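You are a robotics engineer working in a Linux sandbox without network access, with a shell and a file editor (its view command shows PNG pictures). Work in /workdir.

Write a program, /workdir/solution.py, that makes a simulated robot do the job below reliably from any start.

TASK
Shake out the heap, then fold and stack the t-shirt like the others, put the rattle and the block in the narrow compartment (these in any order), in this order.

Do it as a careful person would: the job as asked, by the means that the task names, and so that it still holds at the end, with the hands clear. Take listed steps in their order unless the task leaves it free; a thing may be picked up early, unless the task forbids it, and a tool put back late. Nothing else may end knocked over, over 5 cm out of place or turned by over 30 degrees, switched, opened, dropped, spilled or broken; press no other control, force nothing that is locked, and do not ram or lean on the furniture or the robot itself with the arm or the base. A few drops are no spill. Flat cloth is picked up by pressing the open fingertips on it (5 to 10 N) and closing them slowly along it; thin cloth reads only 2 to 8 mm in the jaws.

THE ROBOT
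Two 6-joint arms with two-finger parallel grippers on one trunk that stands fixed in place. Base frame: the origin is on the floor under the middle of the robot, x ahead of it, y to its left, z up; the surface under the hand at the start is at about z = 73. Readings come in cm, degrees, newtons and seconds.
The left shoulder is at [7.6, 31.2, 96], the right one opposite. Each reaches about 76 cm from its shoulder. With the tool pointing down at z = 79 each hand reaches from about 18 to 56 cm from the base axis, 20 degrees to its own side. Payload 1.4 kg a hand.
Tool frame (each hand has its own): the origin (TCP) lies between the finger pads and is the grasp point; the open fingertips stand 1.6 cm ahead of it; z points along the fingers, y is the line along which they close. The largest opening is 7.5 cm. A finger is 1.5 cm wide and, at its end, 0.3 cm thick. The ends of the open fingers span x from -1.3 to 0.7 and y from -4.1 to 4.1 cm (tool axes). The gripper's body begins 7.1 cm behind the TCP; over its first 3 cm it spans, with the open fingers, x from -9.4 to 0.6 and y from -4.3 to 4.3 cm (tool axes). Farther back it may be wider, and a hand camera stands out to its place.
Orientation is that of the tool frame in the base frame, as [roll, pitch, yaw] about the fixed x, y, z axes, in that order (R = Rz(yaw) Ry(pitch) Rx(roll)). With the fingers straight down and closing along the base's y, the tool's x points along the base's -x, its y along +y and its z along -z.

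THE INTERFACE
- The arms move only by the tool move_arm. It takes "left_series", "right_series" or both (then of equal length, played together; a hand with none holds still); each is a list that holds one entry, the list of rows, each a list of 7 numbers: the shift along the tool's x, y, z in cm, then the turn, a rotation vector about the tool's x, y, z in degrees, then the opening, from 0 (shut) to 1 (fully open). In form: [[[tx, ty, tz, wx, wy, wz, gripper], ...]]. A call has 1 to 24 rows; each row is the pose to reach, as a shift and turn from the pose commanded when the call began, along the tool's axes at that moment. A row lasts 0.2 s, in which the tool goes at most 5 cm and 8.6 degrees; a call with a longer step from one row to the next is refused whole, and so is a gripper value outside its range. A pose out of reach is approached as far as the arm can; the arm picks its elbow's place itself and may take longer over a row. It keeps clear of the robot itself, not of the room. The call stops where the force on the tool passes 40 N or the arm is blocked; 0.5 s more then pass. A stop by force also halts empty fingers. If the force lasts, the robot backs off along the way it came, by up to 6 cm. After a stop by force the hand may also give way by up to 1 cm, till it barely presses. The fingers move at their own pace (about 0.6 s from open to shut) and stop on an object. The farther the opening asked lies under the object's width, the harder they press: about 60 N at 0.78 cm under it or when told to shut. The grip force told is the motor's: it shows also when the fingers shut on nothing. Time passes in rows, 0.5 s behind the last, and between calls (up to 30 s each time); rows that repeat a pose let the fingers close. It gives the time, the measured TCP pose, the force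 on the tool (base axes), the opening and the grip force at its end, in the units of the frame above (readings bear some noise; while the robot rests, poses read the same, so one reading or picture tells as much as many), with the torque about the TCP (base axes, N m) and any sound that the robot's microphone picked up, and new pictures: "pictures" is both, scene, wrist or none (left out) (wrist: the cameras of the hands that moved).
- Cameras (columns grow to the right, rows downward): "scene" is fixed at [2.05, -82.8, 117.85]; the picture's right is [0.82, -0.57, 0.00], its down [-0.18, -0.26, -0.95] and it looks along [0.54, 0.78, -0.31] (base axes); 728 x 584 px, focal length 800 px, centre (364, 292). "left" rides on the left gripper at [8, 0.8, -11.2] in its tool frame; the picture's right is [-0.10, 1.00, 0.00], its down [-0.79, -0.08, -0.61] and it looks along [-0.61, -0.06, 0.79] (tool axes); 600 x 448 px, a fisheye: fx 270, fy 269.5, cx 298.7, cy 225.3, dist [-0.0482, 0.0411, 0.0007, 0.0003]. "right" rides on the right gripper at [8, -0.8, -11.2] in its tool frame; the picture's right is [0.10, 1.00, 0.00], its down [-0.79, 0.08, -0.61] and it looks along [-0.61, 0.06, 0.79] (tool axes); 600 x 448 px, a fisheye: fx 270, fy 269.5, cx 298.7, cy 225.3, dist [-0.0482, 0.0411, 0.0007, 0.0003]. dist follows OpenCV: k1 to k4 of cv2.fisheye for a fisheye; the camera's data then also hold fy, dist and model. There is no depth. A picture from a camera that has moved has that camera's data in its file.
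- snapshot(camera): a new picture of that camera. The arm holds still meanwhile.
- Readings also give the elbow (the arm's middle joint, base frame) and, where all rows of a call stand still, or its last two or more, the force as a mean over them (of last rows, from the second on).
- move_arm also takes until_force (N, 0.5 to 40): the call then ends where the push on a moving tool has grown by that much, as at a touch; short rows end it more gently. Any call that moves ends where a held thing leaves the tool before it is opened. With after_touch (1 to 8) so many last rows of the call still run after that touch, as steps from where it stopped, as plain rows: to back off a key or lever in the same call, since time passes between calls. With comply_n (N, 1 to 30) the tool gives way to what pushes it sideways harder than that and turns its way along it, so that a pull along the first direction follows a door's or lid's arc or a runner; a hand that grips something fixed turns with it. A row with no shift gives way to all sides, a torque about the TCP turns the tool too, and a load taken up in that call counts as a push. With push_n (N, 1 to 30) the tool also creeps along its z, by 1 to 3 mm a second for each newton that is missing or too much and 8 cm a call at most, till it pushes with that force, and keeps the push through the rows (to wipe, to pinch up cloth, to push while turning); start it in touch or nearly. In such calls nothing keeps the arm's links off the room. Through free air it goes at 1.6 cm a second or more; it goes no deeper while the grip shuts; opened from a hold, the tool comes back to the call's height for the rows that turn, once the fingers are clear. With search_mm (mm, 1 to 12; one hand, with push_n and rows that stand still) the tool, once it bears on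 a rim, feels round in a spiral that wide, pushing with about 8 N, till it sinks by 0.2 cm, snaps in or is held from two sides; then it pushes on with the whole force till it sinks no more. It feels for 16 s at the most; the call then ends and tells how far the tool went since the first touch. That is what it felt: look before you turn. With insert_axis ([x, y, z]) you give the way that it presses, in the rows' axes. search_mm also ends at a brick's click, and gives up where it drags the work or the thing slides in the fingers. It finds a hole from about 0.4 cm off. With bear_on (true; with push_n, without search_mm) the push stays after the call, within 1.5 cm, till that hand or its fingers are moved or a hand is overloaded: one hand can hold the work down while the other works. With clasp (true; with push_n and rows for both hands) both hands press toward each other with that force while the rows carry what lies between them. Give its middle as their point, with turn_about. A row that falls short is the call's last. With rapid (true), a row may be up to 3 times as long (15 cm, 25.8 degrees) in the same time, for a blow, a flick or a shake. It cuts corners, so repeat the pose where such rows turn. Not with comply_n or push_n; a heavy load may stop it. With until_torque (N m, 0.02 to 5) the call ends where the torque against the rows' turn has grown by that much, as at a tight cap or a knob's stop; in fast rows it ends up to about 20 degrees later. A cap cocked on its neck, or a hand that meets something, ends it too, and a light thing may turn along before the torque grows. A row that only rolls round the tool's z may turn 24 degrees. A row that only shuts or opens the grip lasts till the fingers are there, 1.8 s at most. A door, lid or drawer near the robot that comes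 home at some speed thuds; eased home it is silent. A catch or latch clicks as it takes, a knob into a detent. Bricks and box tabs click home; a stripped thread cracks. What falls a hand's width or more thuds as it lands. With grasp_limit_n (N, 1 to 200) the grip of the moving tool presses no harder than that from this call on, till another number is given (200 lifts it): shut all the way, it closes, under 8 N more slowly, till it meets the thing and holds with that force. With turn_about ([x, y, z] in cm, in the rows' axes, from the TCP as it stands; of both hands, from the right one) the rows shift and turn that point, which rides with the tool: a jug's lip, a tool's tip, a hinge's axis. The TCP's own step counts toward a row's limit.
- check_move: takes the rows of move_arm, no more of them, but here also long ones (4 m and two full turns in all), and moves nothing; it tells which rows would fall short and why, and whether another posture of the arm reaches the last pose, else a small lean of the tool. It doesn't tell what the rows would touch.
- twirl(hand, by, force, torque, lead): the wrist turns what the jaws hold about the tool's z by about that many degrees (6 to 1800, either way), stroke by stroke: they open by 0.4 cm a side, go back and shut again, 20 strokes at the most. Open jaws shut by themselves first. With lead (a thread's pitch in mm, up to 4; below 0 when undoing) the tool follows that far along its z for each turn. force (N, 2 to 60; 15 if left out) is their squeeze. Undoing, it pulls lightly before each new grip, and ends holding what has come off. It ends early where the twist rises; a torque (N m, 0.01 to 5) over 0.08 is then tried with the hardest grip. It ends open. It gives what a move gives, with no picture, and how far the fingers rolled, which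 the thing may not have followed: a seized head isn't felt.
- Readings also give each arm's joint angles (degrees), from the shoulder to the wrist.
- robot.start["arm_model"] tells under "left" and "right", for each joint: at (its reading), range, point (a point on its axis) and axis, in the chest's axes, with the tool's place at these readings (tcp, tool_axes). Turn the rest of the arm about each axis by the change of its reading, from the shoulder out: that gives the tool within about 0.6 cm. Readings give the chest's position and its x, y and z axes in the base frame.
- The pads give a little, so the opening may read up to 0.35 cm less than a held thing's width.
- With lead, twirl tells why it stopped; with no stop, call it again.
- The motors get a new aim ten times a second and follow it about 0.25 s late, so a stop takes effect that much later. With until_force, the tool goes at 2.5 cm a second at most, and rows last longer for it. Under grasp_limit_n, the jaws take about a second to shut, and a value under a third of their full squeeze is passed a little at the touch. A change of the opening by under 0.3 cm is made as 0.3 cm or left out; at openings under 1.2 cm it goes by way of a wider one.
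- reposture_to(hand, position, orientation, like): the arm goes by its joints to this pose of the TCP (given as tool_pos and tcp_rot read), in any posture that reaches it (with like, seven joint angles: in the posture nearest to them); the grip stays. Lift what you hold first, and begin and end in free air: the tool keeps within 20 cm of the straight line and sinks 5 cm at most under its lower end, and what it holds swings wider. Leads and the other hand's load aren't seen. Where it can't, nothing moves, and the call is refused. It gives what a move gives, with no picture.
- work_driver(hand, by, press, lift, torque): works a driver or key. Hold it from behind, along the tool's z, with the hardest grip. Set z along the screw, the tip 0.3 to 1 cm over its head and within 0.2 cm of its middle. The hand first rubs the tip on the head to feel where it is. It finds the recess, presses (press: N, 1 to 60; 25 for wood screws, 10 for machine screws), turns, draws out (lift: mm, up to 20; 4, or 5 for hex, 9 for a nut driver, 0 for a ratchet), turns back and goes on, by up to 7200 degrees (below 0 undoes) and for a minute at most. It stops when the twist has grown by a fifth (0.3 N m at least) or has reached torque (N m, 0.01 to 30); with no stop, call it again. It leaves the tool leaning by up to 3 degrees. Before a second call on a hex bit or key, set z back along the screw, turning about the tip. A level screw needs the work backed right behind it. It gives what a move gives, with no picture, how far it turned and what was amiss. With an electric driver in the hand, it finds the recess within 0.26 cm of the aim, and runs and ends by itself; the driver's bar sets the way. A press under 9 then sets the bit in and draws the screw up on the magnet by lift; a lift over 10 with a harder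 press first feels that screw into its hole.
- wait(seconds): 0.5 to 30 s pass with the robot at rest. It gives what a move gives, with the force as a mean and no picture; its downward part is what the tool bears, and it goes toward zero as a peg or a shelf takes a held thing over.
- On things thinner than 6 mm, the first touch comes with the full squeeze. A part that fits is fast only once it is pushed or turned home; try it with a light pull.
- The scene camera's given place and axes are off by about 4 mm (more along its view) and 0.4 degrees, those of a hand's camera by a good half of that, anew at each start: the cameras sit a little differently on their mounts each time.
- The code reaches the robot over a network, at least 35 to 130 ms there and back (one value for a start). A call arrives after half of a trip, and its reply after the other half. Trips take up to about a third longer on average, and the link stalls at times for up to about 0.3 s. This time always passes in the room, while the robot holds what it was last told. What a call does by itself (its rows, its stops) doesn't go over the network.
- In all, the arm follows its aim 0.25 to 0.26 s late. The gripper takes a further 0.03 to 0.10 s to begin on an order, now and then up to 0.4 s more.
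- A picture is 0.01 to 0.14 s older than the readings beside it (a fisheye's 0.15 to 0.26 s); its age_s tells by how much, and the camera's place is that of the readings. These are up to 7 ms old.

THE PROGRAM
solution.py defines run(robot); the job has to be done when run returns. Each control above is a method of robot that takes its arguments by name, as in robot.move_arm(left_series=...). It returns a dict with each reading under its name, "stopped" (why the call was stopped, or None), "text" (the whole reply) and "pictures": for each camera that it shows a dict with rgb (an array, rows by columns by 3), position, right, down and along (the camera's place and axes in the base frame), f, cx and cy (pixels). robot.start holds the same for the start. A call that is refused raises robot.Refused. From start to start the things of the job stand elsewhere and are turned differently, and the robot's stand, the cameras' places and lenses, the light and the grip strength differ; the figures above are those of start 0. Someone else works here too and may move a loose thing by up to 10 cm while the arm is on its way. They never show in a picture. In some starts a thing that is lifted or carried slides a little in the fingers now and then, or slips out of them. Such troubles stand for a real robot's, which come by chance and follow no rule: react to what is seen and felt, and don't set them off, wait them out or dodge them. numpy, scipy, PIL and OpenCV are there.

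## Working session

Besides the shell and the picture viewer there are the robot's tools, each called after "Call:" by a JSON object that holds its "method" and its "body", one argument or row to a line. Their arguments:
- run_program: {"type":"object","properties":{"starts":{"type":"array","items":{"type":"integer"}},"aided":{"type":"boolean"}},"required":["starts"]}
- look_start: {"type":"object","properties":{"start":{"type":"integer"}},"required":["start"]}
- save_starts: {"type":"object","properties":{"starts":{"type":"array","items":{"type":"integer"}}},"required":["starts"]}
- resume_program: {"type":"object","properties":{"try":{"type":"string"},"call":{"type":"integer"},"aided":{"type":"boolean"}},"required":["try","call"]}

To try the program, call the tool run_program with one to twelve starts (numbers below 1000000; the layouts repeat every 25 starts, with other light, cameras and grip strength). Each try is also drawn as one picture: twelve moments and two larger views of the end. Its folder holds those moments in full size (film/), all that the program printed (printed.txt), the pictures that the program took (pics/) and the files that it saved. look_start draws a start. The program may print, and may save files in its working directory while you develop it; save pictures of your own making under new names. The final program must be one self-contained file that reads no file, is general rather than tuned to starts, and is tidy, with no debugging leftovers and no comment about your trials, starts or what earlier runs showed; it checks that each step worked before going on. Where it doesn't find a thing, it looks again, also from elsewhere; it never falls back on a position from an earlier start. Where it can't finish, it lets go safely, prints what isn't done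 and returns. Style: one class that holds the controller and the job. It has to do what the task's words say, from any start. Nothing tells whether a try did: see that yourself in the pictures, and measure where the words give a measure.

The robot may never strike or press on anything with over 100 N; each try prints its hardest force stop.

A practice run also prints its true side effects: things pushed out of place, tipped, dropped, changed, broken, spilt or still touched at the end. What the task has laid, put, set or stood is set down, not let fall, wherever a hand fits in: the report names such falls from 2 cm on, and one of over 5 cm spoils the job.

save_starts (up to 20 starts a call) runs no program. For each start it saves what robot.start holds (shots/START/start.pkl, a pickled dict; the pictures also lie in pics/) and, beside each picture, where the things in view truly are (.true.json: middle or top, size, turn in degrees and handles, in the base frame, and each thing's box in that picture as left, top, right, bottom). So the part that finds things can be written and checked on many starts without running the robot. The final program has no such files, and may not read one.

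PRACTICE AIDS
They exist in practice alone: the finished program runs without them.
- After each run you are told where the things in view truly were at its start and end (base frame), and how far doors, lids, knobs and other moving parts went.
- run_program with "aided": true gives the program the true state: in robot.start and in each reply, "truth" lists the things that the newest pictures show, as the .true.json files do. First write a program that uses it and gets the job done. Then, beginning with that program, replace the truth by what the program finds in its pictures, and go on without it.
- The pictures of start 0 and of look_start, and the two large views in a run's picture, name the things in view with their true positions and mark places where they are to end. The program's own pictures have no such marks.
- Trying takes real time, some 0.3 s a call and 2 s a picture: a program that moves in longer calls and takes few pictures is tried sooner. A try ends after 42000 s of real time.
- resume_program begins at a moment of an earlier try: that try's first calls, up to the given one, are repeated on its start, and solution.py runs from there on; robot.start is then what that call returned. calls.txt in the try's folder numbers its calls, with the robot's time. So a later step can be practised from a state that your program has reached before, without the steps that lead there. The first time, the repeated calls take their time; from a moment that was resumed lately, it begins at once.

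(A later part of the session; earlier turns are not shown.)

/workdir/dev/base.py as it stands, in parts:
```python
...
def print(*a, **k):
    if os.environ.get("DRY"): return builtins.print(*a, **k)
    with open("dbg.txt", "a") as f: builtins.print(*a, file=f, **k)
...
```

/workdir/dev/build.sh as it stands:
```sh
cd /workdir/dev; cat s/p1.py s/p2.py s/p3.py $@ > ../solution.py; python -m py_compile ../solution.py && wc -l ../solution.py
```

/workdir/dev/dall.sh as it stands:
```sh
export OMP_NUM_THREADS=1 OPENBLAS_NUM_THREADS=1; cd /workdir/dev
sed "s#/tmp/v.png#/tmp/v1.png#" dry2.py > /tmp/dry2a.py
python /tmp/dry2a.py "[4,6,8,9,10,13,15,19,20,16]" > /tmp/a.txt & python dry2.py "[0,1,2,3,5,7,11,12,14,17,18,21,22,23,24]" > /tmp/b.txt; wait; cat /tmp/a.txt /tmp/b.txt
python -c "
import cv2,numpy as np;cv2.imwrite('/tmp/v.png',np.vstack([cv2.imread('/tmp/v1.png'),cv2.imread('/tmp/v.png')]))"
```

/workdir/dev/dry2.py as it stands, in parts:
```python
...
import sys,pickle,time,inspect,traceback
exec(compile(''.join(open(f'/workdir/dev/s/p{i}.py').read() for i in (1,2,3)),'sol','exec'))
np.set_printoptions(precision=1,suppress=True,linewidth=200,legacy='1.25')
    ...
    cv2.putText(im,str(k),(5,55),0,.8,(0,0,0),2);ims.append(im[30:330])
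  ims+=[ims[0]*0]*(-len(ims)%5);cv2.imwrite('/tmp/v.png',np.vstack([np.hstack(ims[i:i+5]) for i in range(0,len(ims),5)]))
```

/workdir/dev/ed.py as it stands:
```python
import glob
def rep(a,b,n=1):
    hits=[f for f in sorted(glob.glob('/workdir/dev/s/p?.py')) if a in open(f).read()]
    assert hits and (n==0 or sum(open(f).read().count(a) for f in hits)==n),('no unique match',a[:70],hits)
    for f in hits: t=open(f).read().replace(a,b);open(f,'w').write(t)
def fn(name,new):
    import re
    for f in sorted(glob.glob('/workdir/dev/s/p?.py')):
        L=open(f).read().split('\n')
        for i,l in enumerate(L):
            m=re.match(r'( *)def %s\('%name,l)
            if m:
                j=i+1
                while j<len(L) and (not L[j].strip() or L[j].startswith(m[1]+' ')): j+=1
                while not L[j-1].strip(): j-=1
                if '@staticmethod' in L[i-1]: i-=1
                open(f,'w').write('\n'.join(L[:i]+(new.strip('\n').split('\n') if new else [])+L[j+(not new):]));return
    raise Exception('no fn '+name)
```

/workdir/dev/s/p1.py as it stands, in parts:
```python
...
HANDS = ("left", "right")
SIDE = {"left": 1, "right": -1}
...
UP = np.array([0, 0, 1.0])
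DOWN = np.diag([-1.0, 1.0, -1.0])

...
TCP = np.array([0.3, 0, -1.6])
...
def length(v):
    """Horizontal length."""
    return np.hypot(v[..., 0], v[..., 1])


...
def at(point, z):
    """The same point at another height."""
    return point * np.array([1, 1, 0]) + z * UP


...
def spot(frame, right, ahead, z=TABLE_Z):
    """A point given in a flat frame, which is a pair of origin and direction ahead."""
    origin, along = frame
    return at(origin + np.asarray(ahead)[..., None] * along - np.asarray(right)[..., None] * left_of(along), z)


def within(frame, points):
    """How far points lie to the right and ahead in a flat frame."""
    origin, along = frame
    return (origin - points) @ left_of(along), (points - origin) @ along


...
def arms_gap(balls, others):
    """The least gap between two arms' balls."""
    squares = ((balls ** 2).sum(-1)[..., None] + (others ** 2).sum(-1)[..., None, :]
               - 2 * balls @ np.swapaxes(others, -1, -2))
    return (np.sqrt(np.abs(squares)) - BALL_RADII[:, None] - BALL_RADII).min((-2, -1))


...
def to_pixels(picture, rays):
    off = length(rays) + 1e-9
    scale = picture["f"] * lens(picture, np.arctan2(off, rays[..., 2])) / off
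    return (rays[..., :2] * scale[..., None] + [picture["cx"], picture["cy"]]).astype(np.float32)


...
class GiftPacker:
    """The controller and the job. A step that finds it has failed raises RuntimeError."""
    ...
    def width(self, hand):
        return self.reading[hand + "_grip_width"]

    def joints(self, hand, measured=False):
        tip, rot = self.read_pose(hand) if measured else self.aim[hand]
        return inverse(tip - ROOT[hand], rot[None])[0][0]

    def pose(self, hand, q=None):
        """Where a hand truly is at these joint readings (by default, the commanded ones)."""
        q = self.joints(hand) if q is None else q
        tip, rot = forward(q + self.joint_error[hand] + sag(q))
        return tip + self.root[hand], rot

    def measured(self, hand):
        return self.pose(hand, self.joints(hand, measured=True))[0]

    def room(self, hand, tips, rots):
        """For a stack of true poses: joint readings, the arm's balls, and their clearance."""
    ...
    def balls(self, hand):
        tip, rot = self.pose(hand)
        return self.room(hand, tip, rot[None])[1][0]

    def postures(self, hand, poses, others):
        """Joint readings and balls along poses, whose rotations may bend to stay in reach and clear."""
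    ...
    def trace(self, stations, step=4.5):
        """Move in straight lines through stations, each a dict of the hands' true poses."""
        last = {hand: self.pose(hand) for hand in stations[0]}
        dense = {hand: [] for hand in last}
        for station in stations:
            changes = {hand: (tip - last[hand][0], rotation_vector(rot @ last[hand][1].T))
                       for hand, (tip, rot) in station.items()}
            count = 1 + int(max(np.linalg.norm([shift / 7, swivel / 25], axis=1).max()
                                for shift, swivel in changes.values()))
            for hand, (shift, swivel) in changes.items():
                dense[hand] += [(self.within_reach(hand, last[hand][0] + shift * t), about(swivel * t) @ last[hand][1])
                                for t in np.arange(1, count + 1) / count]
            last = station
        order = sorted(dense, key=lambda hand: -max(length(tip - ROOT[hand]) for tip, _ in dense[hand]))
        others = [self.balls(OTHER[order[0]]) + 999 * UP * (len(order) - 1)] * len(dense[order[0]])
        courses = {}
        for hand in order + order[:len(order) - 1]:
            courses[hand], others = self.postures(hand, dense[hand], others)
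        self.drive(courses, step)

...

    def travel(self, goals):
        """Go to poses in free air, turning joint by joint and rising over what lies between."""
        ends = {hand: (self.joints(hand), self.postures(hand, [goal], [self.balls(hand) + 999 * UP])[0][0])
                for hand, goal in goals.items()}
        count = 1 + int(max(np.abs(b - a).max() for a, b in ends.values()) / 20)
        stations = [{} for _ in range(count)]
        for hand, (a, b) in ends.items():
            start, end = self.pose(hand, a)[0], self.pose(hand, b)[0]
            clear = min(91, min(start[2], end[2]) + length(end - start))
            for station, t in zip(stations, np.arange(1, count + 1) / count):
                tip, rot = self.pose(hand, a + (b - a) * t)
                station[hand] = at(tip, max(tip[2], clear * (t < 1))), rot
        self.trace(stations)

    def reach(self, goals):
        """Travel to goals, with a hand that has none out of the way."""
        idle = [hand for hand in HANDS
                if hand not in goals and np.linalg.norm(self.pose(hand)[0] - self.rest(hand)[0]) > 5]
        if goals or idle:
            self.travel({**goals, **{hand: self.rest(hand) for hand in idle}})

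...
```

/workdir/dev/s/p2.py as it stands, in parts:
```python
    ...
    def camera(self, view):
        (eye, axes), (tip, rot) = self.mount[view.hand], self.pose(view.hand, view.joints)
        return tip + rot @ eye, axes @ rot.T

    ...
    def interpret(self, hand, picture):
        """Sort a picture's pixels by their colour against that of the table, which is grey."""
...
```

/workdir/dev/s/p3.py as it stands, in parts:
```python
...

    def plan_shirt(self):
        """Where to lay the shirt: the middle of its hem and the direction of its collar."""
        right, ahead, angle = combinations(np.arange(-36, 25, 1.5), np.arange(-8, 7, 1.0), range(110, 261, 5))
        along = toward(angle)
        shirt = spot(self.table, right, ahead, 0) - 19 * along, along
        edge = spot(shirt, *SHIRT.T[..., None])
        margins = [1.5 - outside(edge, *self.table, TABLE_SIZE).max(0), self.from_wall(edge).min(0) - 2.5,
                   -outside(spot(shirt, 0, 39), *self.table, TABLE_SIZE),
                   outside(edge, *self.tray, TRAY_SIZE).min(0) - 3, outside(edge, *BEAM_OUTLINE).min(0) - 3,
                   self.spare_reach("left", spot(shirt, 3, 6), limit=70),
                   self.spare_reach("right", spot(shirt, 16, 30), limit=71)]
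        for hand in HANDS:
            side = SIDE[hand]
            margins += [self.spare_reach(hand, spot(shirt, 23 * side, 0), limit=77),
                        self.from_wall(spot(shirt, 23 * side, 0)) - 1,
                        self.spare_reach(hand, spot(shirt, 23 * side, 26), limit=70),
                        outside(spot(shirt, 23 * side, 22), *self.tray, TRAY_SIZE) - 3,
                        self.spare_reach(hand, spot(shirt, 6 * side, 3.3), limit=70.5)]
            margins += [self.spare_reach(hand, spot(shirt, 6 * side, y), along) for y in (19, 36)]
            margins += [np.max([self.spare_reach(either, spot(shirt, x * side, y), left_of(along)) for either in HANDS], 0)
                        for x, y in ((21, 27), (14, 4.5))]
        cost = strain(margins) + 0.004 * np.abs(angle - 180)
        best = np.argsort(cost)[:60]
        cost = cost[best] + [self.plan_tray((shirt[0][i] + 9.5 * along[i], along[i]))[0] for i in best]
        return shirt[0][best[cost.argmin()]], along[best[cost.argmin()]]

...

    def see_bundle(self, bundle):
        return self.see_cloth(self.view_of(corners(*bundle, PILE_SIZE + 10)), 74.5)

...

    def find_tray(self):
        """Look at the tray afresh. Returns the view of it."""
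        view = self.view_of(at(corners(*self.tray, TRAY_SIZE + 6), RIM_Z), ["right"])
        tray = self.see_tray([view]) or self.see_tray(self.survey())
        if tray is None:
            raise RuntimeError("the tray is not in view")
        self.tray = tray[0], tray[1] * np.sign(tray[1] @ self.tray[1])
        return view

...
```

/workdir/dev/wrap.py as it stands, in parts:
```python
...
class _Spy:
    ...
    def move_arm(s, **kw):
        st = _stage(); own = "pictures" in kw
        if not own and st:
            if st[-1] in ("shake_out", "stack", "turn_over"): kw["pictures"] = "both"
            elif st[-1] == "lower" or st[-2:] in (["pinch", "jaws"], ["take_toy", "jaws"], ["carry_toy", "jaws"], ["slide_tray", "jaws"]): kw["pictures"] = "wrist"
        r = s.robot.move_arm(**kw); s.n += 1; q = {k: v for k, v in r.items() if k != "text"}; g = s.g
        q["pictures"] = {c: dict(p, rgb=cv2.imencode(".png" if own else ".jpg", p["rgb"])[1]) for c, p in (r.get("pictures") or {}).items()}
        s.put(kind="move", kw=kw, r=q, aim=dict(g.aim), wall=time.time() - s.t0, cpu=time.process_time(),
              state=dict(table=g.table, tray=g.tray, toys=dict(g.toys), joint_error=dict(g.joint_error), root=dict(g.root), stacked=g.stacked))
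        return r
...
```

```bash
cd /workdir/dev; python - <<'E'
from ed import *
fn('travel','''
    def travel(self, goals):
        """Go to poses in free air, joint by joint and over what lies between; where arms cross, one leads."""
        ends = {hand: (self.joints(hand), self.postures(hand, [goal], [self.balls(hand) + FAR])[0][0])
                for hand, goal in goals.items()}
        count = 1 + int(max(np.abs(b - a).max() for a, b in ends.values()) / 18)
        for lead in (0, 0.9, -0.9, 0):
            stations = [{} for _ in range(count)]
            for hand, (a, b) in ends.items():
                start, end = self.pose(hand, a)[0], self.pose(hand, b)[0]
                clear = min(91, min(start[2], end[2]) + length(end - start))
                for station, t in zip(stations, np.arange(1, count + 1) / count):
                    tip, rot = self.pose(hand, a + (b - a) * (t + lead * SIDE[hand] * t * (1 - t)))
                    station[hand] = at(tip, max(tip[2], clear * (t < 1))), rot
            gaps = [arms_gap(*(self.room(hand, tip, rot[None])[1][0] for hand, (tip, rot) in station.items()))
                    for station in stations if len(station) == 2]
            if not gaps or min(gaps) >= min(7, gaps[0], gaps[-1]):
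                break
        self.trace(stations)
''')
rep("999 * UP","FAR")
rep("DOWN = np.diag","FAR = 999 * UP\nDOWN = np.diag")
E
bash build.sh wrap.py; bash dall.sh | grep -E "=|EXC"
```

```text
1340 ../solution.py
4 a 235 T 306+17 toys 4 stack.travel:arms=0.8 stack.lower:arms=1.8 stack.jaws:arms=1.8 stack:arms=1.0 
10 a 230 T 323+17 toys 4 stack.travel:arms=1.4 stack.lower:arms=1.9 stack.jaws:arms=1.9 stack:arms=1.3 
1 a 170 T 346+20 toys 6 smooth.travel:arms=0.3 
18 a 165 T 338+17 toys 6 smooth.travel:arms=0.8 
```

```bash
cd /workdir/dev; cat >> dry2.py <<'E'
  if len(sys.argv)>3:
    for st,P,Q in r.rows:
        if sys.argv[3] in '.'.join(st): print('.'.join(st[1:]),*[f"{(P[h][0]-P[h][1]@TCP).round()} {Q[h].round()}" for h in HANDS],round(float(arms_gap(*[g.room(h,P[h][0]-P[h][1]@TCP,P[h][1][None])[1][0] for h in HANDS])),1))
E
OMP_NUM_THREADS=1 python dry2.py "[1]" v smooth | awk 'NR%2==0' | sed 's/\. */ /g' | cut -c1-150 | head -42
```

```text
{'take_stock': 25, 'make_room': 36, 'pick_heap': 12, 'shake_out': 12, 'smooth': 33, 'fold_sides': 60, 'fold_in_half': 16, 'bring_tray': 39, 'stack': 2
see_shirt view_of reach travel [50 32 91 ] [ 5 36 68 63 -4 3 ] [ 41 -19 91 ] [17 19 94 55 -1 -5 ] 42 4
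see_shirt view_of reach travel [51 29 92 ] [ 3 34 69 62 -6 20 ] [ 40 -24 92 ] [10 13 99 54 -1 -4 ] 43 9
see_shirt view_of reach travel [51 27 96 ] [ 2 32 65 66 -8 36 ] [ 39 -28 95 ] [  3 7 101 58 -1 -3 ] 44 2
see_shirt view_of reach travel [ 52 24 100 ] [  0 30 61 70 -10 53 ] [ 36 -32 97 ] [ -4 0 102 62 -0 -3 ] 44 9
see_shirt view_of reach travel [ 52 22 104 ] [ -1 28 57 74 -12 69 ] [ 33 -35 100 ] [-11 -6 103 65 -0 -2 ] 46 2
see_shirt view_of reach travel [ 51 20 108 ] [ -2 26 53 78 -14 86 ] [ 30 -38 101 ] [-18 -13 105 69 -0 -1 ] 48 4
see_shirt view_of reach travel [ 51 18 112 ] [ -4 24 49 82 -16 103 ] [ 26 -39 103 ] [-25 -19 106 73 0 0 ] 49 4
brush reach travel [ 51 17 110 ] [ -4 26 49 79 -17 96 ] [ 29 -39 103 ] [-22 -15 104 70 1 1 ] 49 1
brush reach travel [ 53 16 108 ] [ -5 31 48 74 -19 81 ] [ 35 -38 103 ] [-17 -7 98 65 3 3 ] 45 6
brush reach travel [ 55 15 105 ] [ -6 35 48 69 -21 67 ] [ 41 -36 102 ] [-12 2 93 60 6 6 ] 42 8
brush reach travel [ 56 14 102 ] [ -7 40 47 64 -22 53 ] [ 46 -32 100 ] [-6 10 87 54 8 8 ] 40 3
brush reach travel [58 13 98 ] [ -7 44 47 58 -24 38 ] [ 51 -28 98 ] [-1 18 82 48 10 10 ] 38 1
brush reach travel [59 13 95 ] [ -8 48 47 53 -26 24 ] [ 55 -23 96 ] [ 5 26 77 43 12 13 ] 33 6
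brush reach travel [61 12 93 ] [ -9 49 52 44 -28 11 ] [ 58 -18 94 ] [ 9 34 72 39 14 15 ] 27 5
brush reach travel [62 12 92 ] [ -9 47 60 33 -30 0 ] [ 60 -13 92 ] [14 41 66 36 16 17 ] 22 0
brush reach travel [63 11 92 ] [-10 50 55 33 -31 -14 ] [61 -6 92 ] [19 48 55 37 19 19 ] 14 3
brush reach travel [65 10 88 ] [-11 60 43 39 -32 -27 ] [61 -0 88 ] [24 55 53 30 21 21 ] 7 9
brush reach travel [66 9 80 ] [-12 68 45 31 -33 -38 ] [60 5 81 ] [28 63 53 20 22 23 ] 3 7
brush lower [66 9 76 ] [-12 72 47 25 -33 -38 ] [60 5 81 ] [28 63 53 20 22 23 ] 5 5
brush lower [66 9 74 ] [-12 73 47 23 -33 -38 ] [60 5 81 ] [28 63 53 20 22 23 ] 6 4
brush lower [66 10 73 ] [-12 73 50 21 -33 -39 ] [60 5 81 ] [28 63 53 20 22 23 ] 7 3
brush lower [64 10 71 ] [-12 72 57 14 -34 -39 ] [60 5 81 ] [28 63 53 20 22 23 ] 8 6
brush [64 10 71 ] [-12 72 57 14 -34 -39 ] [60 5 76 ] [28 69 55 12 22 23 ] 4 6
brush [64 10 71 ] [-12 72 57 14 -34 -39 ] [58 5 75 ] [30 62 73 -4 21 21 ] 5 5
brush [64 10 71 ] [-12 72 57 14 -34 -39 ] [53 6 75 ] [33 56 81 -1 19 19 ] 6 9
brush [64 10 71 ] [-12 72 57 14 -34 -39 ] [48 7 75 ] [37 51 89 1 16 16 ] 8 9
brush [64 10 71 ] [-12 72 57 14 -34 -39 ] [43 7 75 ] [ 42 46 101 -7 12 13 ] 11 1
brush [64 10 71 ] [-12 72 57 14 -34 -39 ] [38 8 75 ] [ 47 41 111 -12 8 9 ] 12 3
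brush [64 10 71 ] [-12 72 57 14 -34 -39 ] [33 8 75 ] [ 54 37 119 -17 4 4 ] 13 0
brush [64 10 71 ] [-12 72 57 14 -34 -39 ] [31 8 78 ] [ 56 30 125 -19 3 3 ] 13 9
brush [64 10 71 ] [-12 72 57 14 -34 -39 ] [34 8 80 ] [ 52 28 122 -18 6 5 ] 12 0
brush [64 10 71 ] [-12 72 57 14 -34 -39 ] [41 8 80 ] [ 44 34 111 -13 11 11 ] 10 5
brush [64 10 71 ] [-12 72 57 14 -34 -39 ] [47 7 80 ] [39 42 97 -5 15 15 ] 8 3
brush [64 10 71 ] [-12 72 57 14 -34 -39 ] [53 7 80 ] [34 50 86 -6 19 18 ] 8 2
brush [64 10 71 ] [-12 72 57 14 -34 -39 ] [56 7 76 ] [32 60 73 2 20 20 ] 5 4
brush [64 10 71 ] [-12 72 57 14 -34 -39 ] [54 10 75 ] [37 61 74 -1 15 29 ] 5 0
brush [64 10 71 ] [-12 72 57 14 -34 -39 ] [52 14 75 ] [43 61 76 -8 9 40 ] 4 3
brush [64 10 71 ] [-12 72 57 14 -34 -39 ] [50 18 75 ] [ 50 63 80 -19 1 49 ] 4 1
brush [64 10 71 ] [-12 72 57 14 -34 -39 ] [48 22 75 ] [ 58 69 75 -30 -16 52 ] 4 7
brush [64 10 71 ] [-12 72 57 14 -34 -39 ] [45 26 75 ] [ 62 75 61 -18 -19 49 ] 3 9
brush [64 10 71 ] [-12 72 57 14 -34 -39 ] [43 31 75 ] [ 66 83 44 -9 -20 47 ] 5 2
```

Call:
{"method": "run_program", "body": {
  "starts": [0,3,16,18,22,4,6,8,9,10,15,20],
  "aided": true
}}

```text
start 0: the program ran to its end; ended at 354 s after 175 calls; force stops 0; side effects: none; picture: runs/020_start0/film.png
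truly, at the start (base frame, cm): green baby t-shirt middle [44.4, 3.1, 75.3], its own corners (two of the hem, then the upper outer ends) [[35.4, 2.1, 73.2], [41.7, -4.5, 74.5], [49.0, -6.2, 74.1], [41.9, 13.6, 73.1]], the middle of its top edge [54.7, -1.3, 74.5], 24% lying open; rattle middle [42.5, 17.4, 74.6], turned -37.0 degrees; narrow compartment top [62.3, -28.6, 73.6], turned -84.0 degrees; block middle [57.9, 27.3, 74.9], turned 166.0 degrees; folded baby t-shirt middle [44.7, -30.8, 76.6], turned -83.0 degrees; folded baby t-shirt middle [45.2, -29.9, 74.6], turned -86.0 degrees; wooden gift tray middle [49.5, -29.9, 74.3], turned -84.0 degrees
truly, at the end (base frame, cm): green baby t-shirt middle [48.6, 10.5, 73.9], its own corners (two of the hem, then the upper outer ends) [[67.0, 10.7, 76.2], [65.7, 7.3, 73.6], [41.2, 8.1, 75.6], [40.8, 10.1, 75.7]], the middle of its top edge [31.9, 11.9, 73.8], 52% lying open; rattle middle [62.2, -32.2, 75.2], turned -84.0 degrees; narrow compartment top [62.3, -28.6, 73.6], turned -84.0 degrees; block middle [61.6, -22.2, 75.5], turned 96.0 degrees; folded baby t-shirt middle [44.7, -30.8, 76.6], turned -83.0 degrees; folded baby t-shirt middle [45.2, -29.9, 74.6], turned -86.0 degrees; wooden gift tray middle [49.5, -29.9, 74.3], turned -84.0 degrees
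truly, parts that move: light switch rocker turns from -7 (shut) to 7 (open) degrees: -7 at the start, -7 to -7 on the way, -7 at the end
fold_shirt: the shirt's sides stick out
EXC ine 1002, in fold_sides
    raise RuntimeError("the shirt's sides stick out")
RuntimeError: the shirt's sides stick out

start 3: the program ran to its end; ended at 388 s after 186 calls; force stops 0; side effects: none; picture: runs/020_start3/film.png
truly, at the start (base frame, cm): green baby t-shirt middle [30.7, -10.5, 75.3], its own corners (two of the hem, then the upper outer ends) [[21.6, -10.7, 73.2], [27.3, -17.8, 74.5], [34.4, -20.2, 74.1], [29.3, 0.1, 73.1]], the middle of its top edge [40.6, -15.9, 74.5], 24% lying open; rattle middle [40.9, 24.5, 74.6], turned 109.0 degrees; narrow compartment top [55.1, -43.7, 73.6], turned -85.0 degrees; block middle [29.3, 21.2, 74.9], turned 170.0 degrees; folded baby t-shirt middle [37.4, -45.6, 76.6], turned -84.0 degrees; folded baby t-shirt middle [37.9, -44.8, 74.6], turned -86.0 degrees; wooden gift tray middle [42.2, -44.8, 74.3], turned -85.0 degrees; light switch rocker middle [68.6, 32.0, 114.3], turned to -7.0 degrees (shut -7.0, open 7.0)
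truly, at the end (base frame, cm): green baby t-shirt middle [33.4, -42.8, 78.7], its own corners (two of the hem, then the upper outer ends) [[35.3, -41.2, 78.5], [30.5, -56.9, 76.0], [36.7, -45.8, 77.8], [35.6, -40.3, 78.7]], the middle of its top edge [45.6, -40.7, 78.7], 36% lying open; rattle middle [54.7, -46.2, 75.2], turned 95.0 degrees; narrow compartment top [54.7, -42.8, 73.6], turned -86.0 degrees; block middle [53.5, -36.2, 75.5], turned 94.0 degrees; folded baby t-shirt middle [37.0, -44.5, 76.6], turned -85.0 degrees; folded baby t-shirt middle [37.6, -43.8, 74.6], turned -87.0 degrees; wooden gift tray middle [41.9, -43.7, 74.3], turned -86.0 degrees
truly, parts that move: light switch rocker turns from -7 (shut) to 7 (open) degrees: -7 at the start, -7 to -7 on the way, -7 at the end; door lever turns from 0 (shut) to 40 (open) degrees: -0 at the start, -0 to -0 on the way, -0 at the end

start 16: the program ran to its end; ended at 411 s after 178 calls; force stops 0; side effects: none; picture: runs/020_start16/film.png
truly, at the start (base frame, cm): green baby t-shirt middle [44.7, -28.9, 75.3], its own corners (two of the hem, then the upper outer ends) [[36.1, -31.8, 73.2], [43.7, -36.9, 74.5], [51.2, -37.1, 74.1], [40.2, -19.2, 73.1]], the middle of its top edge [55.8, -31.1, 74.5], 24% lying open; rattle middle [40.7, -4.9, 74.6], turned -47.0 degrees; narrow compartment top [64.3, -59.4, 73.6], turned -83.0 degrees; block middle [51.2, 15.9, 74.9], turned -176.0 degrees
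truly, at the end (base frame, cm): green baby t-shirt middle [45.3, -61.2, 79.0], its own corners (two of the hem, then the upper outer ends) [[51.0, -59.6, 79.2], [52.6, -66.7, 78.4], [45.5, -59.8, 78.2], [49.3, -61.3, 78.3]], the middle of its top edge [55.5, -61.0, 77.8], 30% lying open; rattle middle [64.9, -60.3, 75.2], turned -82.0 degrees; narrow compartment top [64.6, -58.4, 73.6], turned -83.0 degrees; block middle [63.5, -51.6, 75.5], turned 159.0 degrees; folded baby t-shirt middle [47.1, -60.9, 76.6], turned -82.0 degrees; folded baby t-shirt middle [47.6, -60.0, 74.6], turned -85.0 degrees; wooden gift tray middle [51.8, -59.9, 74.3], turned -83.0 degrees
truly, parts that move: light switch rocker turns from -7 (shut) to 7 (open) degrees: -7 at the start, -7 to -7 on the way, -7 at the end

start 18: the program ran to its end; ended at 334 s after 215 calls; force stops 0; side effects: none; picture: runs/020_start18/film.png
truly, at the start (base frame, cm): green baby t-shirt middle [47.2, 10.0, 75.3], its own corners (two of the hem, then the upper outer ends) [[38.1, 11.0, 73.2], [42.8, 3.2, 74.5], [49.6, -0.1, 74.1], [47.1, 20.8, 73.1]], the middle of its top edge [56.2, 3.4, 74.5], 24% lying open; rattle middle [49.8, 37.0, 74.6], turned 31.0 degrees; narrow compartment top [71.1, -21.1, 73.6], turned -93.0 degrees; block middle [31.7, 39.4, 74.9], turned 151.0 degrees; folded baby t-shirt middle [53.3, -20.6, 76.6], turned -92.0 degrees; folded baby t-shirt middle [53.9, -20.1, 74.6], turned -94.0 degrees; wooden gift tray middle [58.2, -20.5, 74.3], turned -93.0 degrees
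truly, at the end (base frame, cm): green baby t-shirt middle [43.0, 16.2, 73.4], its own corners (two of the hem, then the upper outer ends) [[65.4, 22.9, 73.2], [57.4, -2.1, 74.2], [28.8, -2.0, 73.8], [42.4, 38.0, 74.4]], the middle of its top edge [27.7, 20.6, 73.2], 89% lying open; rattle middle [71.6, -24.0, 75.2], turned -91.0 degrees; narrow compartment top [71.1, -21.1, 73.6], turned -93.0 degrees; block middle [32.2, -4.9, 74.9], turned 40.0 degrees; folded baby t-shirt middle [53.3, -20.6, 76.6], turned -92.0 degrees; folded baby t-shirt middle [53.9, -20.1, 74.6], turned -94.0 degrees; wooden gift tray middle [58.2, -20.5, 74.3], turned -93.0 degrees
truly, parts that move: light switch rocker turns from -7 (shut) to 7 (open) degrees: -7 at the start, -7 to -7 on the way, -7 at the end
fold_shirt: an arm could not follow its way
EXC e 402, in drive
    raise RuntimeError("an arm could not follow its way")
RuntimeError: an arm could not follow its way

pack_toy: the block is out of reach
pack_toy: the block is out of reach
pack_toy: the block is out of reach
EXC , line 1166, in carry_toy
    raise RuntimeError(f"the {name} is out of reach")
RuntimeError: the block is out of reach

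start 22: the program ran to its end; ended at 403 s after 195 calls; force stops 0; side effects: none; picture: runs/020_start22/film.png
truly, at the start (base frame, cm): green baby t-shirt middle [47.1, -4.9, 75.3], its own corners (two of the hem, then the upper outer ends) [[38.0, -4.9, 73.2], [43.6, -12.1, 74.5], [50.6, -14.7, 74.1], [45.9, 5.8, 73.1]], the middle of its top edge [56.8, -10.5, 74.5], 24% lying open; rattle middle [40.8, 39.3, 74.6], turned -101.0 degrees; narrow compartment top [65.1, -43.4, 73.6], turned -87.0 degrees; block middle [38.9, 22.0, 74.9], turned -47.0 degrees; folded baby t-shirt middle [47.4, -44.8, 76.6], turned -86.0 degrees; folded baby t-shirt middle [48.0, -44.1, 74.6], turned -88.0 degrees
truly, at the end (base frame, cm): green baby t-shirt middle [44.3, -44.4, 78.8], its own corners (two of the hem, then the upper outer ends) [[49.3, -43.8, 78.8], [49.4, -52.9, 78.4], [44.0, -43.9, 78.2], [51.1, -43.8, 78.5]], the middle of its top edge [55.0, -45.4, 77.8], 33% lying open; rattle middle [65.4, -47.0, 75.2], turned 92.0 degrees; narrow compartment top [64.8, -43.3, 73.6], turned -88.0 degrees; block middle [64.3, -36.7, 75.5], turned -88.0 degrees; folded baby t-shirt middle [47.0, -44.2, 76.6], turned -87.0 degrees; folded baby t-shirt middle [47.6, -43.7, 74.6], turned -90.0 degrees; wooden gift tray middle [51.9, -43.7, 74.3], turned -88.0 degrees
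truly, parts that move: light switch rocker turns from -7 (shut) to 7 (open) degrees: -7 at the start, -7 to -7 on the way, -7 at the end

start 4: the program ran to its end; ended at 345 s after 174 calls; force stops 0; side effects: none; picture: runs/020_start4/film.png
truly, at the start (base frame, cm): green baby t-shirt middle [35.3, -29.7, 75.3], its own corners (two of the hem, then the upper outer ends) [[26.6, -27.1, 73.2], [29.8, -35.7, 74.5], [35.8, -40.1, 74.1], [37.2, -19.2, 73.1]], the middle of its top edge [43.0, -38.0, 74.5], 24% lying open; rattle middle [70.5, -25.7, 74.6], turned -153.0 degrees; narrow compartment top [28.4, -63.4, 73.6], turned -127.0 degrees; block middle [71.0, 4.5, 74.9], turned -92.0 degrees; folded baby t-shirt middle [14.0, -53.0, 76.6], turned -126.0 degrees; folded baby t-shirt middle [15.0, -52.7, 74.6], turned -128.0 degrees; wooden gift tray middle [18.1, -55.6, 74.3], turned -127.0 degrees
truly, at the end (base frame, cm): green baby t-shirt middle [50.6, -16.8, 73.7], its own corners (two of the hem, then the upper outer ends) [[59.2, -1.2, 75.8], [66.2, -5.2, 75.3], [44.4, -19.6, 74.4], [41.7, -22.2, 75.6]], the middle of its top edge [40.4, -31.1, 73.2], 58% lying open; rattle middle [25.9, -66.1, 75.2], turned 53.0 degrees; narrow compartment top [28.4, -63.4, 73.6], turned -127.0 degrees; block middle [71.0, 4.5, 74.9], turned -92.0 degrees; folded baby t-shirt middle [14.0, -53.0, 76.6], turned -126.0 degrees; folded baby t-shirt middle [15.0, -52.7, 74.6], turned -128.0 degrees; wooden gift tray middle [18.1, -55.6, 74.3], turned -127.0 degrees
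truly, parts that move: light switch rocker turns from -7 (shut) to 7 (open) degrees: -7 at the start, -7 to -7 on the way, -7 at the end
fold_shirt: the shirt's sides stick out
EXC ine 1002, in fold_sides
    raise RuntimeError("the shirt's sides stick out")
RuntimeError: the shirt's sides stick out

pack_toy: the block was not found
pack_toy: the block was not found
pack_toy: the block was not found
EXC n.py", line 1159, in find_toy
    raise RuntimeError(f"the {name} was not found")
RuntimeError: the block was not found

start 6: the program ran to its end; ended at 263 s after 146 calls; force stops 0; side effects: none; picture: runs/020_start6/film.png
truly, at the start (base frame, cm): green baby t-shirt middle [41.0, -31.5, 75.3], its own corners (two of the hem, then the upper outer ends) [[33.8, -25.9, 73.2], [33.7, -35.0, 74.5], [37.7, -41.3, 74.1], [46.6, -22.3, 73.1]], the middle of its top edge [45.2, -41.9, 74.5], 24% lying open; rattle middle [58.0, 2.8, 74.6], turned -12.0 degrees; narrow compartment top [24.0, -61.8, 73.6], turned -144.0 degrees; block middle [43.2, -11.3, 74.9], turned -13.0 degrees; folded baby t-shirt middle [13.3, -47.6, 76.6], turned -143.0 degrees; folded baby t-shirt middle [13.9, -47.7, 74.6], turned -145.0 degrees; wooden gift tray middle [16.5, -51.3, 74.3], turned -144.0 degrees
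truly, at the end (base frame, cm): green baby t-shirt middle [48.6, -19.5, 73.5], its own corners (two of the hem, then the upper outer ends) [[50.7, 5.2, 73.2], [70.1, -16.1, 74.3], [57.1, -41.0, 73.9], [42.1, -14.4, 74.7]], the middle of its top edge [36.6, -31.8, 73.2], 86% lying open; rattle middle [22.1, -65.2, 75.2], turned 35.0 degrees; narrow compartment top [24.8, -62.9, 73.6], turned -145.0 degrees; block middle [29.4, -59.2, 75.5], turned -55.0 degrees; folded baby t-shirt middle [14.3, -48.5, 76.6], turned -144.0 degrees; folded baby t-shirt middle [14.9, -48.6, 74.6], turned -146.0 degrees; wooden gift tray middle [17.4, -52.3, 74.3], turned -145.0 degrees
truly, parts that move: light switch rocker turns from -7 (shut) to 7 (open) degrees: -7 at the start, -7 to -7 on the way, -7 at the end
fold_shirt: the cloth could not be pinched
EXC ine 858, in pinch
    raise RuntimeError("the cloth could not be pinched")
RuntimeError: the cloth could not be pinched

start 8: the program ran to its end; ended at 265 s after 139 calls; force stops 0; side effects: none; picture: runs/020_start8/film.png
truly, at the start (base frame, cm): green baby t-shirt middle [33.4, -42.1, 75.3], its own corners (two of the hem, then the upper outer ends) [[24.5, -40.2, 73.2], [28.4, -48.4, 74.5], [34.8, -52.4, 74.1], [34.4, -31.4, 73.1]], the middle of its top edge [41.8, -49.6, 74.5], 24% lying open; rattle middle [57.6, -0.3, 74.6], turned 117.0 degrees; narrow compartment top [23.4, -70.6, 73.6], turned -144.0 degrees; block middle [55.5, -15.6, 74.9], turned 109.0 degrees; folded baby t-shirt middle [12.6, -56.5, 76.6], turned -143.0 degrees; folded baby t-shirt middle [13.2, -56.6, 74.6], turned -145.0 degrees; wooden gift tray middle [15.8, -60.2, 74.3], turned -144.0 degrees
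truly, at the end (base frame, cm): green baby t-shirt middle [49.7, -18.4, 73.4], its own corners (two of the hem, then the upper outer ends) [[53.5, 5.9, 73.2], [70.8, -17.6, 73.1], [57.5, -40.7, 74.3], [41.7, -12.0, 74.4]], the middle of its top edge [37.4, -30.2, 73.2], 88% lying open; rattle middle [20.5, -75.1, 75.2], turned -144.0 degrees; narrow compartment top [23.4, -72.8, 73.6], turned -143.0 degrees; block middle [28.0, -68.5, 75.5], turned 35.0 degrees; folded baby t-shirt middle [12.5, -58.8, 76.6], turned -142.0 degrees; folded baby t-shirt middle [13.2, -58.8, 74.6], turned -145.0 degrees; wooden gift tray middle [15.7, -62.4, 74.3], turned -143.0 degrees
truly, parts that move: light switch rocker turns from -7 (shut) to 7 (open) degrees: -7 at the start, -7 to -7 on the way, -7 at the end
fold_shirt: a move was stopped: stopped in row 3 (right hand): the held thing left the tool; the commanded pose is now the measured one
EXC ve was stopped: stopped in row 3 (right hand): the held thing left the tool; the commanded pose is now the measured one

start 9: the program ran to its end; ended at 319 s after 155 calls; force stops 0; side effects: toy block on the floor; baby rattle on the floor; baby rattle was dropped, not set down; picture: runs/020_start9/film.png
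truly, at the start (base frame, cm): green baby t-shirt middle [49.6, -5.7, 75.3], its own corners (two of the hem, then the upper outer ends) [[43.4, 1.0, 73.2], [41.9, -8.0, 74.5], [44.8, -14.9, 74.1], [56.6, 2.4, 73.1]], the middle of its top edge [52.1, -16.7, 74.5], 24% lying open; rattle middle [67.6, 14.9, 74.6], turned -97.0 degrees; narrow compartment top [30.0, -47.1, 73.6], turned -138.0 degrees; block middle [51.2, 21.8, 74.9], turned 148.0 degrees; folded baby t-shirt middle [18.0, -34.1, 76.6], turned -137.0 degrees; folded baby t-shirt middle [18.7, -34.1, 74.6], turned -140.0 degrees; wooden gift tray middle [21.5, -37.5, 74.3], turned -138.0 degrees
truly, at the end (base frame, cm): green baby t-shirt middle [53.4, 3.8, 73.9], its own corners (two of the hem, then the upper outer ends) [[70.4, 0.1, 73.6], [72.1, -5.3, 74.7], [48.3, 8.2, 74.2], [48.3, 3.8, 74.0]], the middle of its top edge [35.9, 5.1, 73.2], 51% lying open; rattle middle [102.8, 59.8, 1.6], turned -134.0 degrees; narrow compartment top [30.0, -47.1, 73.6], turned -138.0 degrees; folded baby t-shirt middle [18.0, -34.1, 76.6], turned -137.0 degrees; wooden gift tray middle [21.5, -37.5, 74.3], turned -138.0 degrees; folded baby t-shirt middle [18.7, -34.1, 74.6], turned -140.0 degrees
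truly, parts that move: light switch rocker turns from -7 (shut) to 7 (open) degrees: -7 at the start, -7 to -7 on the way, -7 at the end
fold_shirt: the shirt's sides stick out
EXC ine 1002, in fold_sides
    raise RuntimeError("the shirt's sides stick out")
RuntimeError: the shirt's sides stick out

pack_toy: a move was stopped: stopped in row 1 (left hand): the held thing left the tool; the commanded pose is now the measured one
pack_toy: the rattle was not found
pack_toy: the rattle was not found
EXC .py", line 1159, in find_toy
    raise RuntimeError(f"the {name} was not found")
RuntimeError: the rattle was not found

start 10: the program ran to its end; ended at 373 s after 178 calls; force stops 0; side effects: none; picture: runs/020_start10/film.png
truly, at the start (base frame, cm): green baby t-shirt middle [42.3, -37.8, 75.3], its own corners (two of the hem, then the upper outer ends) [[34.8, -32.6, 73.2], [35.3, -41.8, 74.5], [39.6, -47.9, 74.1], [47.4, -28.3, 73.1]], the middle of its top edge [47.1, -48.0, 74.5], 24% lying open; rattle middle [62.8, -11.0, 74.6], turned -171.0 degrees; narrow compartment top [31.6, -71.7, 73.6], turned -131.0 degrees; block middle [44.6, -7.8, 74.9], turned 160.0 degrees; folded baby t-shirt middle [18.0, -60.4, 76.6], turned -130.0 degrees; folded baby t-shirt middle [18.9, -60.3, 74.6], turned -132.0 degrees; wooden gift tray middle [21.9, -63.3, 74.3], turned -131.0 degrees
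truly, at the end (base frame, cm): green baby t-shirt middle [14.6, -58.8, 78.8], its own corners (two of the hem, then the upper outer ends) [[26.6, -57.9, 78.8], [16.8, -62.1, 78.3], [18.8, -61.3, 78.3], [21.0, -51.1, 78.5]], the middle of its top edge [22.5, -67.2, 77.8], 33% lying open; rattle middle [26.8, -74.3, 75.2], turned -132.0 degrees; narrow compartment top [30.5, -70.6, 73.6], turned -132.0 degrees; block middle [33.8, -66.1, 75.5], turned 80.0 degrees; folded baby t-shirt middle [17.1, -58.9, 76.6], turned -131.0 degrees; folded baby t-shirt middle [17.9, -58.9, 74.6], turned -134.0 degrees; wooden gift tray middle [21.0, -61.9, 74.3], turned -132.0 degrees
truly, parts that move: light switch rocker turns from -7 (shut) to 7 (open) degrees: -7 at the start, -7 to -7 on the way, -7 at the end
stack: an arm could not follow its way
EXC e 402, in drive
    raise RuntimeError("an arm could not follow its way")
RuntimeError: an arm could not follow its way

start 15: the program ran to its end; ended at 346 s after 165 calls; force stops 1, the hardest at 40 N; side effects: none; picture: runs/020_start15/film.png
truly, at the start (base frame, cm): green baby t-shirt middle [34.4, -34.5, 75.3], its own corners (two of the hem, then the upper outer ends) [[25.5, -32.8, 73.2], [29.6, -40.9, 74.5], [36.1, -44.7, 74.1], [35.2, -23.7, 73.1]], the middle of its top edge [43.0, -41.8, 74.5], 24% lying open; rattle middle [63.1, -6.3, 74.6], turned -94.0 degrees; narrow compartment top [21.3, -71.4, 73.6], turned -111.0 degrees; block middle [51.4, 4.5, 74.9], turned -53.0 degrees; folded baby t-shirt middle [4.7, -65.3, 76.6], turned -110.0 degrees; wooden gift tray middle [9.4, -66.7, 74.3], turned -111.0 degrees; folded baby t-shirt middle [5.5, -64.7, 74.6],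 turned -113.0 degrees
truly, at the end (base frame, cm): green baby t-shirt middle [54.7, -6.2, 73.9], its own corners (two of the hem, then the upper outer ends) [[51.8, 3.7, 73.2], [67.0, -12.6, 74.2], [53.2, -18.9, 73.6], [48.1, 10.5, 75.4]], the middle of its top edge [66.1, -3.0, 73.2], 45% lying open; rattle middle [20.0, -75.1, 75.2], turned -111.0 degrees; narrow compartment top [21.9, -71.4, 73.6], turned -111.0 degrees; block middle [23.9, -65.3, 75.5], turned 131.0 degrees; folded baby t-shirt middle [5.1, -65.5, 76.6], turned -109.0 degrees; folded baby t-shirt middle [5.9, -65.0, 74.6], turned -112.0 degrees; wooden gift tray middle [9.8, -66.9, 74.3], turned -111.0 degrees
truly, parts that move: light switch rocker turns from -7 (shut) to 7 (open) degrees: -7 at the start, -7 to -7 on the way, -7 at the end
stack: a move was stopped: stopped in row 1 (right hand): the force on the tool passed its limit at 40 N (the readings are from after the stop); the commanded pose is now the measured one
EXC on the tool passed its limit at 40 N (the readings are from after the stop); the commanded pose is now the measured one

start 20: the program ran to its end; ended at 459 s after 240 calls; force stops 0; side effects: none; picture: runs/020_start20/film.png
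truly, at the start (base frame, cm): green baby t-shirt middle [42.9, -33.2, 75.3], its own corners (two of the hem, then the upper outer ends) [[35.5, -27.9, 73.2], [35.9, -37.1, 74.5], [40.1, -43.2, 74.1], [48.1, -23.8, 73.1]], the middle of its top edge [47.6, -43.4, 74.5], 24% lying open; rattle middle [58.5, -16.2, 74.6], turned -109.0 degrees; narrow compartment top [22.1, -68.9, 73.6], turned -159.0 degrees; block middle [53.3, 7.6, 74.9], turned 27.0 degrees; folded baby t-shirt middle [15.4, -52.5, 76.6], turned -158.0 degrees; folded baby t-shirt middle [15.8, -52.5, 74.6], turned -160.0 degrees; wooden gift tray middle [17.5, -56.9, 74.3], turned -159.0 degrees
truly, at the end (base frame, cm): green baby t-shirt middle [18.3, -51.1, 79.2], its own corners (two of the hem, then the upper outer ends) [[27.4, -55.1, 78.6], [13.3, -63.7, 78.8], [12.8, -48.8, 79.2], [22.6, -47.7, 78.6]], the middle of its top edge [22.0, -61.1, 78.4], 30% lying open; rattle middle [19.8, -73.3, 75.2], turned -163.0 degrees; narrow compartment top [24.0, -71.3, 73.6], turned -162.0 degrees; block middle [30.3, -68.2, 75.5], turned -103.0 degrees; folded baby t-shirt middle [18.1, -54.6, 76.6], turned -160.0 degrees; folded baby t-shirt middle [18.4, -54.7, 74.6], turned -163.0 degrees; wooden gift tray middle [20.0, -59.1, 74.3], turned -162.0 degrees
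truly, parts that move: light switch rocker turns from -7 (shut) to 7 (open) degrees: -7 at the start, -7 to -7 on the way, -7 at the end
pack_toy: a move was stopped: stopped in row 4 (right hand): the held thing left the tool; the commanded pose is now the measured one
pack_toy: a move was stopped: stopped in row 5 (right hand): the held thing left the tool; the commanded pose is now the measured one
```

```bash
cd /workdir/dev; cat > lg.py <<'E'
import sys,pickle,glob,os
exec(compile(''.join(open(f'/workdir/dev/s/p{i}.py').read() for i in (1,2,3)),'sol','exec'))
np.set_printoptions(precision=1,suppress=True,linewidth=220,legacy='1.25')
def starts(run,arg='all'): return [p.split('start')[1] for p in sorted(glob.glob(f'/workdir/runs/{run}_start*'),key=lambda p:int(p.split('start')[1].split('_')[0])%25)] if arg=='all' else arg.split(',')
class Log:
    def __init__(s,run,start):
        s.E=[];f=open(f'/workdir/runs/{run}_start{start}/log2.pkl','rb');s.name=start
        try:
            while 1: s.E.append(pickle.load(f))
        except Exception: pass
        s.M={e['n']:e for e in s.E if e['kind']=='move'};s.g=GiftPacker(SimpleNamespace(start=s.E[0]['r'],Refused=KeyError))
    def at(s,n):
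        e=s.M[n];g=s.g;g.__dict__.update({k:(dict(v) if isinstance(v,dict) else v) for k,v in e['state'].items()});g.reading=e['r'];g.aim=dict(s.M.get(n+1,e)['aim']);return g
    def pic(s,n,c): p=s.M[n]['r']['pictures'][c];return dict(p,rgb=cv2.imdecode(p['rgb'],1))
    def hands(s,n): return [h for h in HANDS if h+'_series' in s.M[n]['kw']]
    def view(s,n,h=None): h=h or s.hands(n)[0];return s.at(n).interpret(h,s.pic(n,h))
    def find(s,*words): return [n for n,e in s.M.items() if all(any(x in e['stage'] for x in w.split('|')) for w in words)]
    def truth(s,n,name):
        for k in list(range(n,0,-1))+list(range(n,len(s.M))):
            T=[t for t in s.M[k]['r'].get('truth') or [] if name in t['name']]
            if T: return max(T,key=lambda t:t.get('centre',[0,0,0])[2])
    def rec(s,kind): return [e for e in s.E if e['kind']==kind]
    def top(s,n,frame,z,half,W,h=None):
        h=h or s.hands(n)[0];g=s.at(n);p=s.pic(n,h);eye,ax=g.camera(SimpleNamespace(hand=h,joints=g.joints(h,True)));u=(np.arange(W)-W/2)*2*half/W
        im=cv2.remap(p['rgb'],to_pixels(p,(spot(frame,u[None],-u[:,None],z)-eye)@ax.T),None,cv2.INTER_CUBIC).astype(float)
        im=np.clip(im*150/max(30,np.median(im)),0,255).astype(np.uint8);cv2.putText(im,f'{s.name}:{n}{h[0]}',(2,14),0,.5,(255,0,0),1)
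        return im,lambda X:tuple(int(W/2+k*v*W/2/half) for k,v in zip((1,-1),within(frame,X)))
def sheet(rows):
    n=max(map(len,rows));z=0*next(r[0] for r in rows if r);cv2.imwrite('/tmp/v.png',np.vstack([np.hstack(r+[z]*(n-len(r))) for r in rows])[...,::-1])
def grid(ims,c): sheet([ims[i:i+c] for i in range(0,len(ims),c)])
E
cat > sv.py <<'E'
"""sv.py RUN starts [first count]: rectified shirt views with the next pinches"""
from lg import *
rows=[];first=int(sys.argv[3]) if len(sys.argv)>3 else 0;N=int(sys.argv[4]) if len(sys.argv)>4 else 9;per=max(1,6//N);W=1920//(N*per)
for s in starts(*sys.argv[1:3]):
    L=Log(sys.argv[1],s);sh=L.rec('plan_shirt')[0]['out'];row=[];ns=L.find('look','see_shirt|see_bundle|heap_grips|see_heap');st=L.find('stack')
    ns+=[n for n in L.find('look','find_tray') if st and n>st[-1]][:1]
    for n,m in list(zip(ns,ns[1:]+[9999]))[first:][:N]:
        S=L.M[n]['stage'];fr,z,half=(spot(sh,0,19),sh[1]),73.7,26
        if 'pick_heap' in S: fr,half=(np.array(L.truth(n,'green')['centre']),L.M[n]['state']['table'][1]),20
        if 'see_bundle' in S: fr,z,half=(spot(sh,0,10),-sh[1]),74.5,18
        if 'find_tray' in S: fr,z,half=L.M[n]['state']['tray'],78.3,21
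        im,px=L.top(n,fr,z,half,W)
        for k in L.find('lower'):
            if n<k<m:
                g=L.at(k)
                for h in L.hands(k): p,R=g.pose(h,g.joints(h,True));y=R[:,1]*g.width(h)/2;cv2.line(im,px(p-y),px(p+y),(255,0,0) if h=='right' else (0,0,255),2)
        row.append(im)
    rows.append(row+[np.zeros((W,W,3),np.uint8)]*(N-len(row)))
grid(sum(rows,[]),N*per)
E
cat > tl.py <<'E'
"""tl.py RUN start first last | word"""
from lg import *
for s in starts(*sys.argv[1:3]):
  L=Log(sys.argv[1],s)
  for n in (range(int(sys.argv[3]),int(sys.argv[4])+1) if sys.argv[3].isdigit() else L.find(*sys.argv[3:])):
    if n not in L.M: break
    e=L.M[n];g=L.at(n);r=e['r'];o=f"{s}:{n} {r['clock']:.0f} {'.'.join(e['stage'][:1]+e['stage'][1:][-2:])}"
    for h in L.hands(n): o+=f" |{h[0]} {g.measured(h)} d{g.measured(h)-g.pose(h)[0]} F{np.int32(r[h+'_force'])} w{r[h+'_grip_width']} q{np.int32(g.joints(h,True))}"
    o+=''.join(f' !{k}:{v}' for k,v in r.items() if 'out of reach' in k or 'sound' in k or k=='stopped' and v)[:230]
    print(' '.join(o.replace('[ ','[').split()))
E
cat > pk.py <<'E'
"""pk.py RUN cols start:n:cam[:f] ..."""
from lg import *
cols=int(sys.argv[2]);W=min(728,1920//cols);H=int(W*.77);ims=[];C={}
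for a in sys.argv[3:]:
    s,i,c=a.split(':')[:3]
    if s not in C: C={s:Log(sys.argv[1],s)}
    try: im=C[s].pic(int(i),dict(l='left',r='right',s='scene')[c])['rgb']
    except Exception: im=np.zeros((400,600,3),np.uint8)
    if c!='s' and a.count(':')==2: im=im[:310,100:500]
    im=cv2.resize(im,(W,H),interpolation=cv2.INTER_AREA if im.shape[1]>W else cv2.INTER_CUBIC);cv2.putText(im,a,(4,16),0,.55,(255,0,0),2);ims.append(im)
grid(ims,cols)
E
python sv.py 020 0,3,16,18,22,9 0 8
```

```text
(no output)
```

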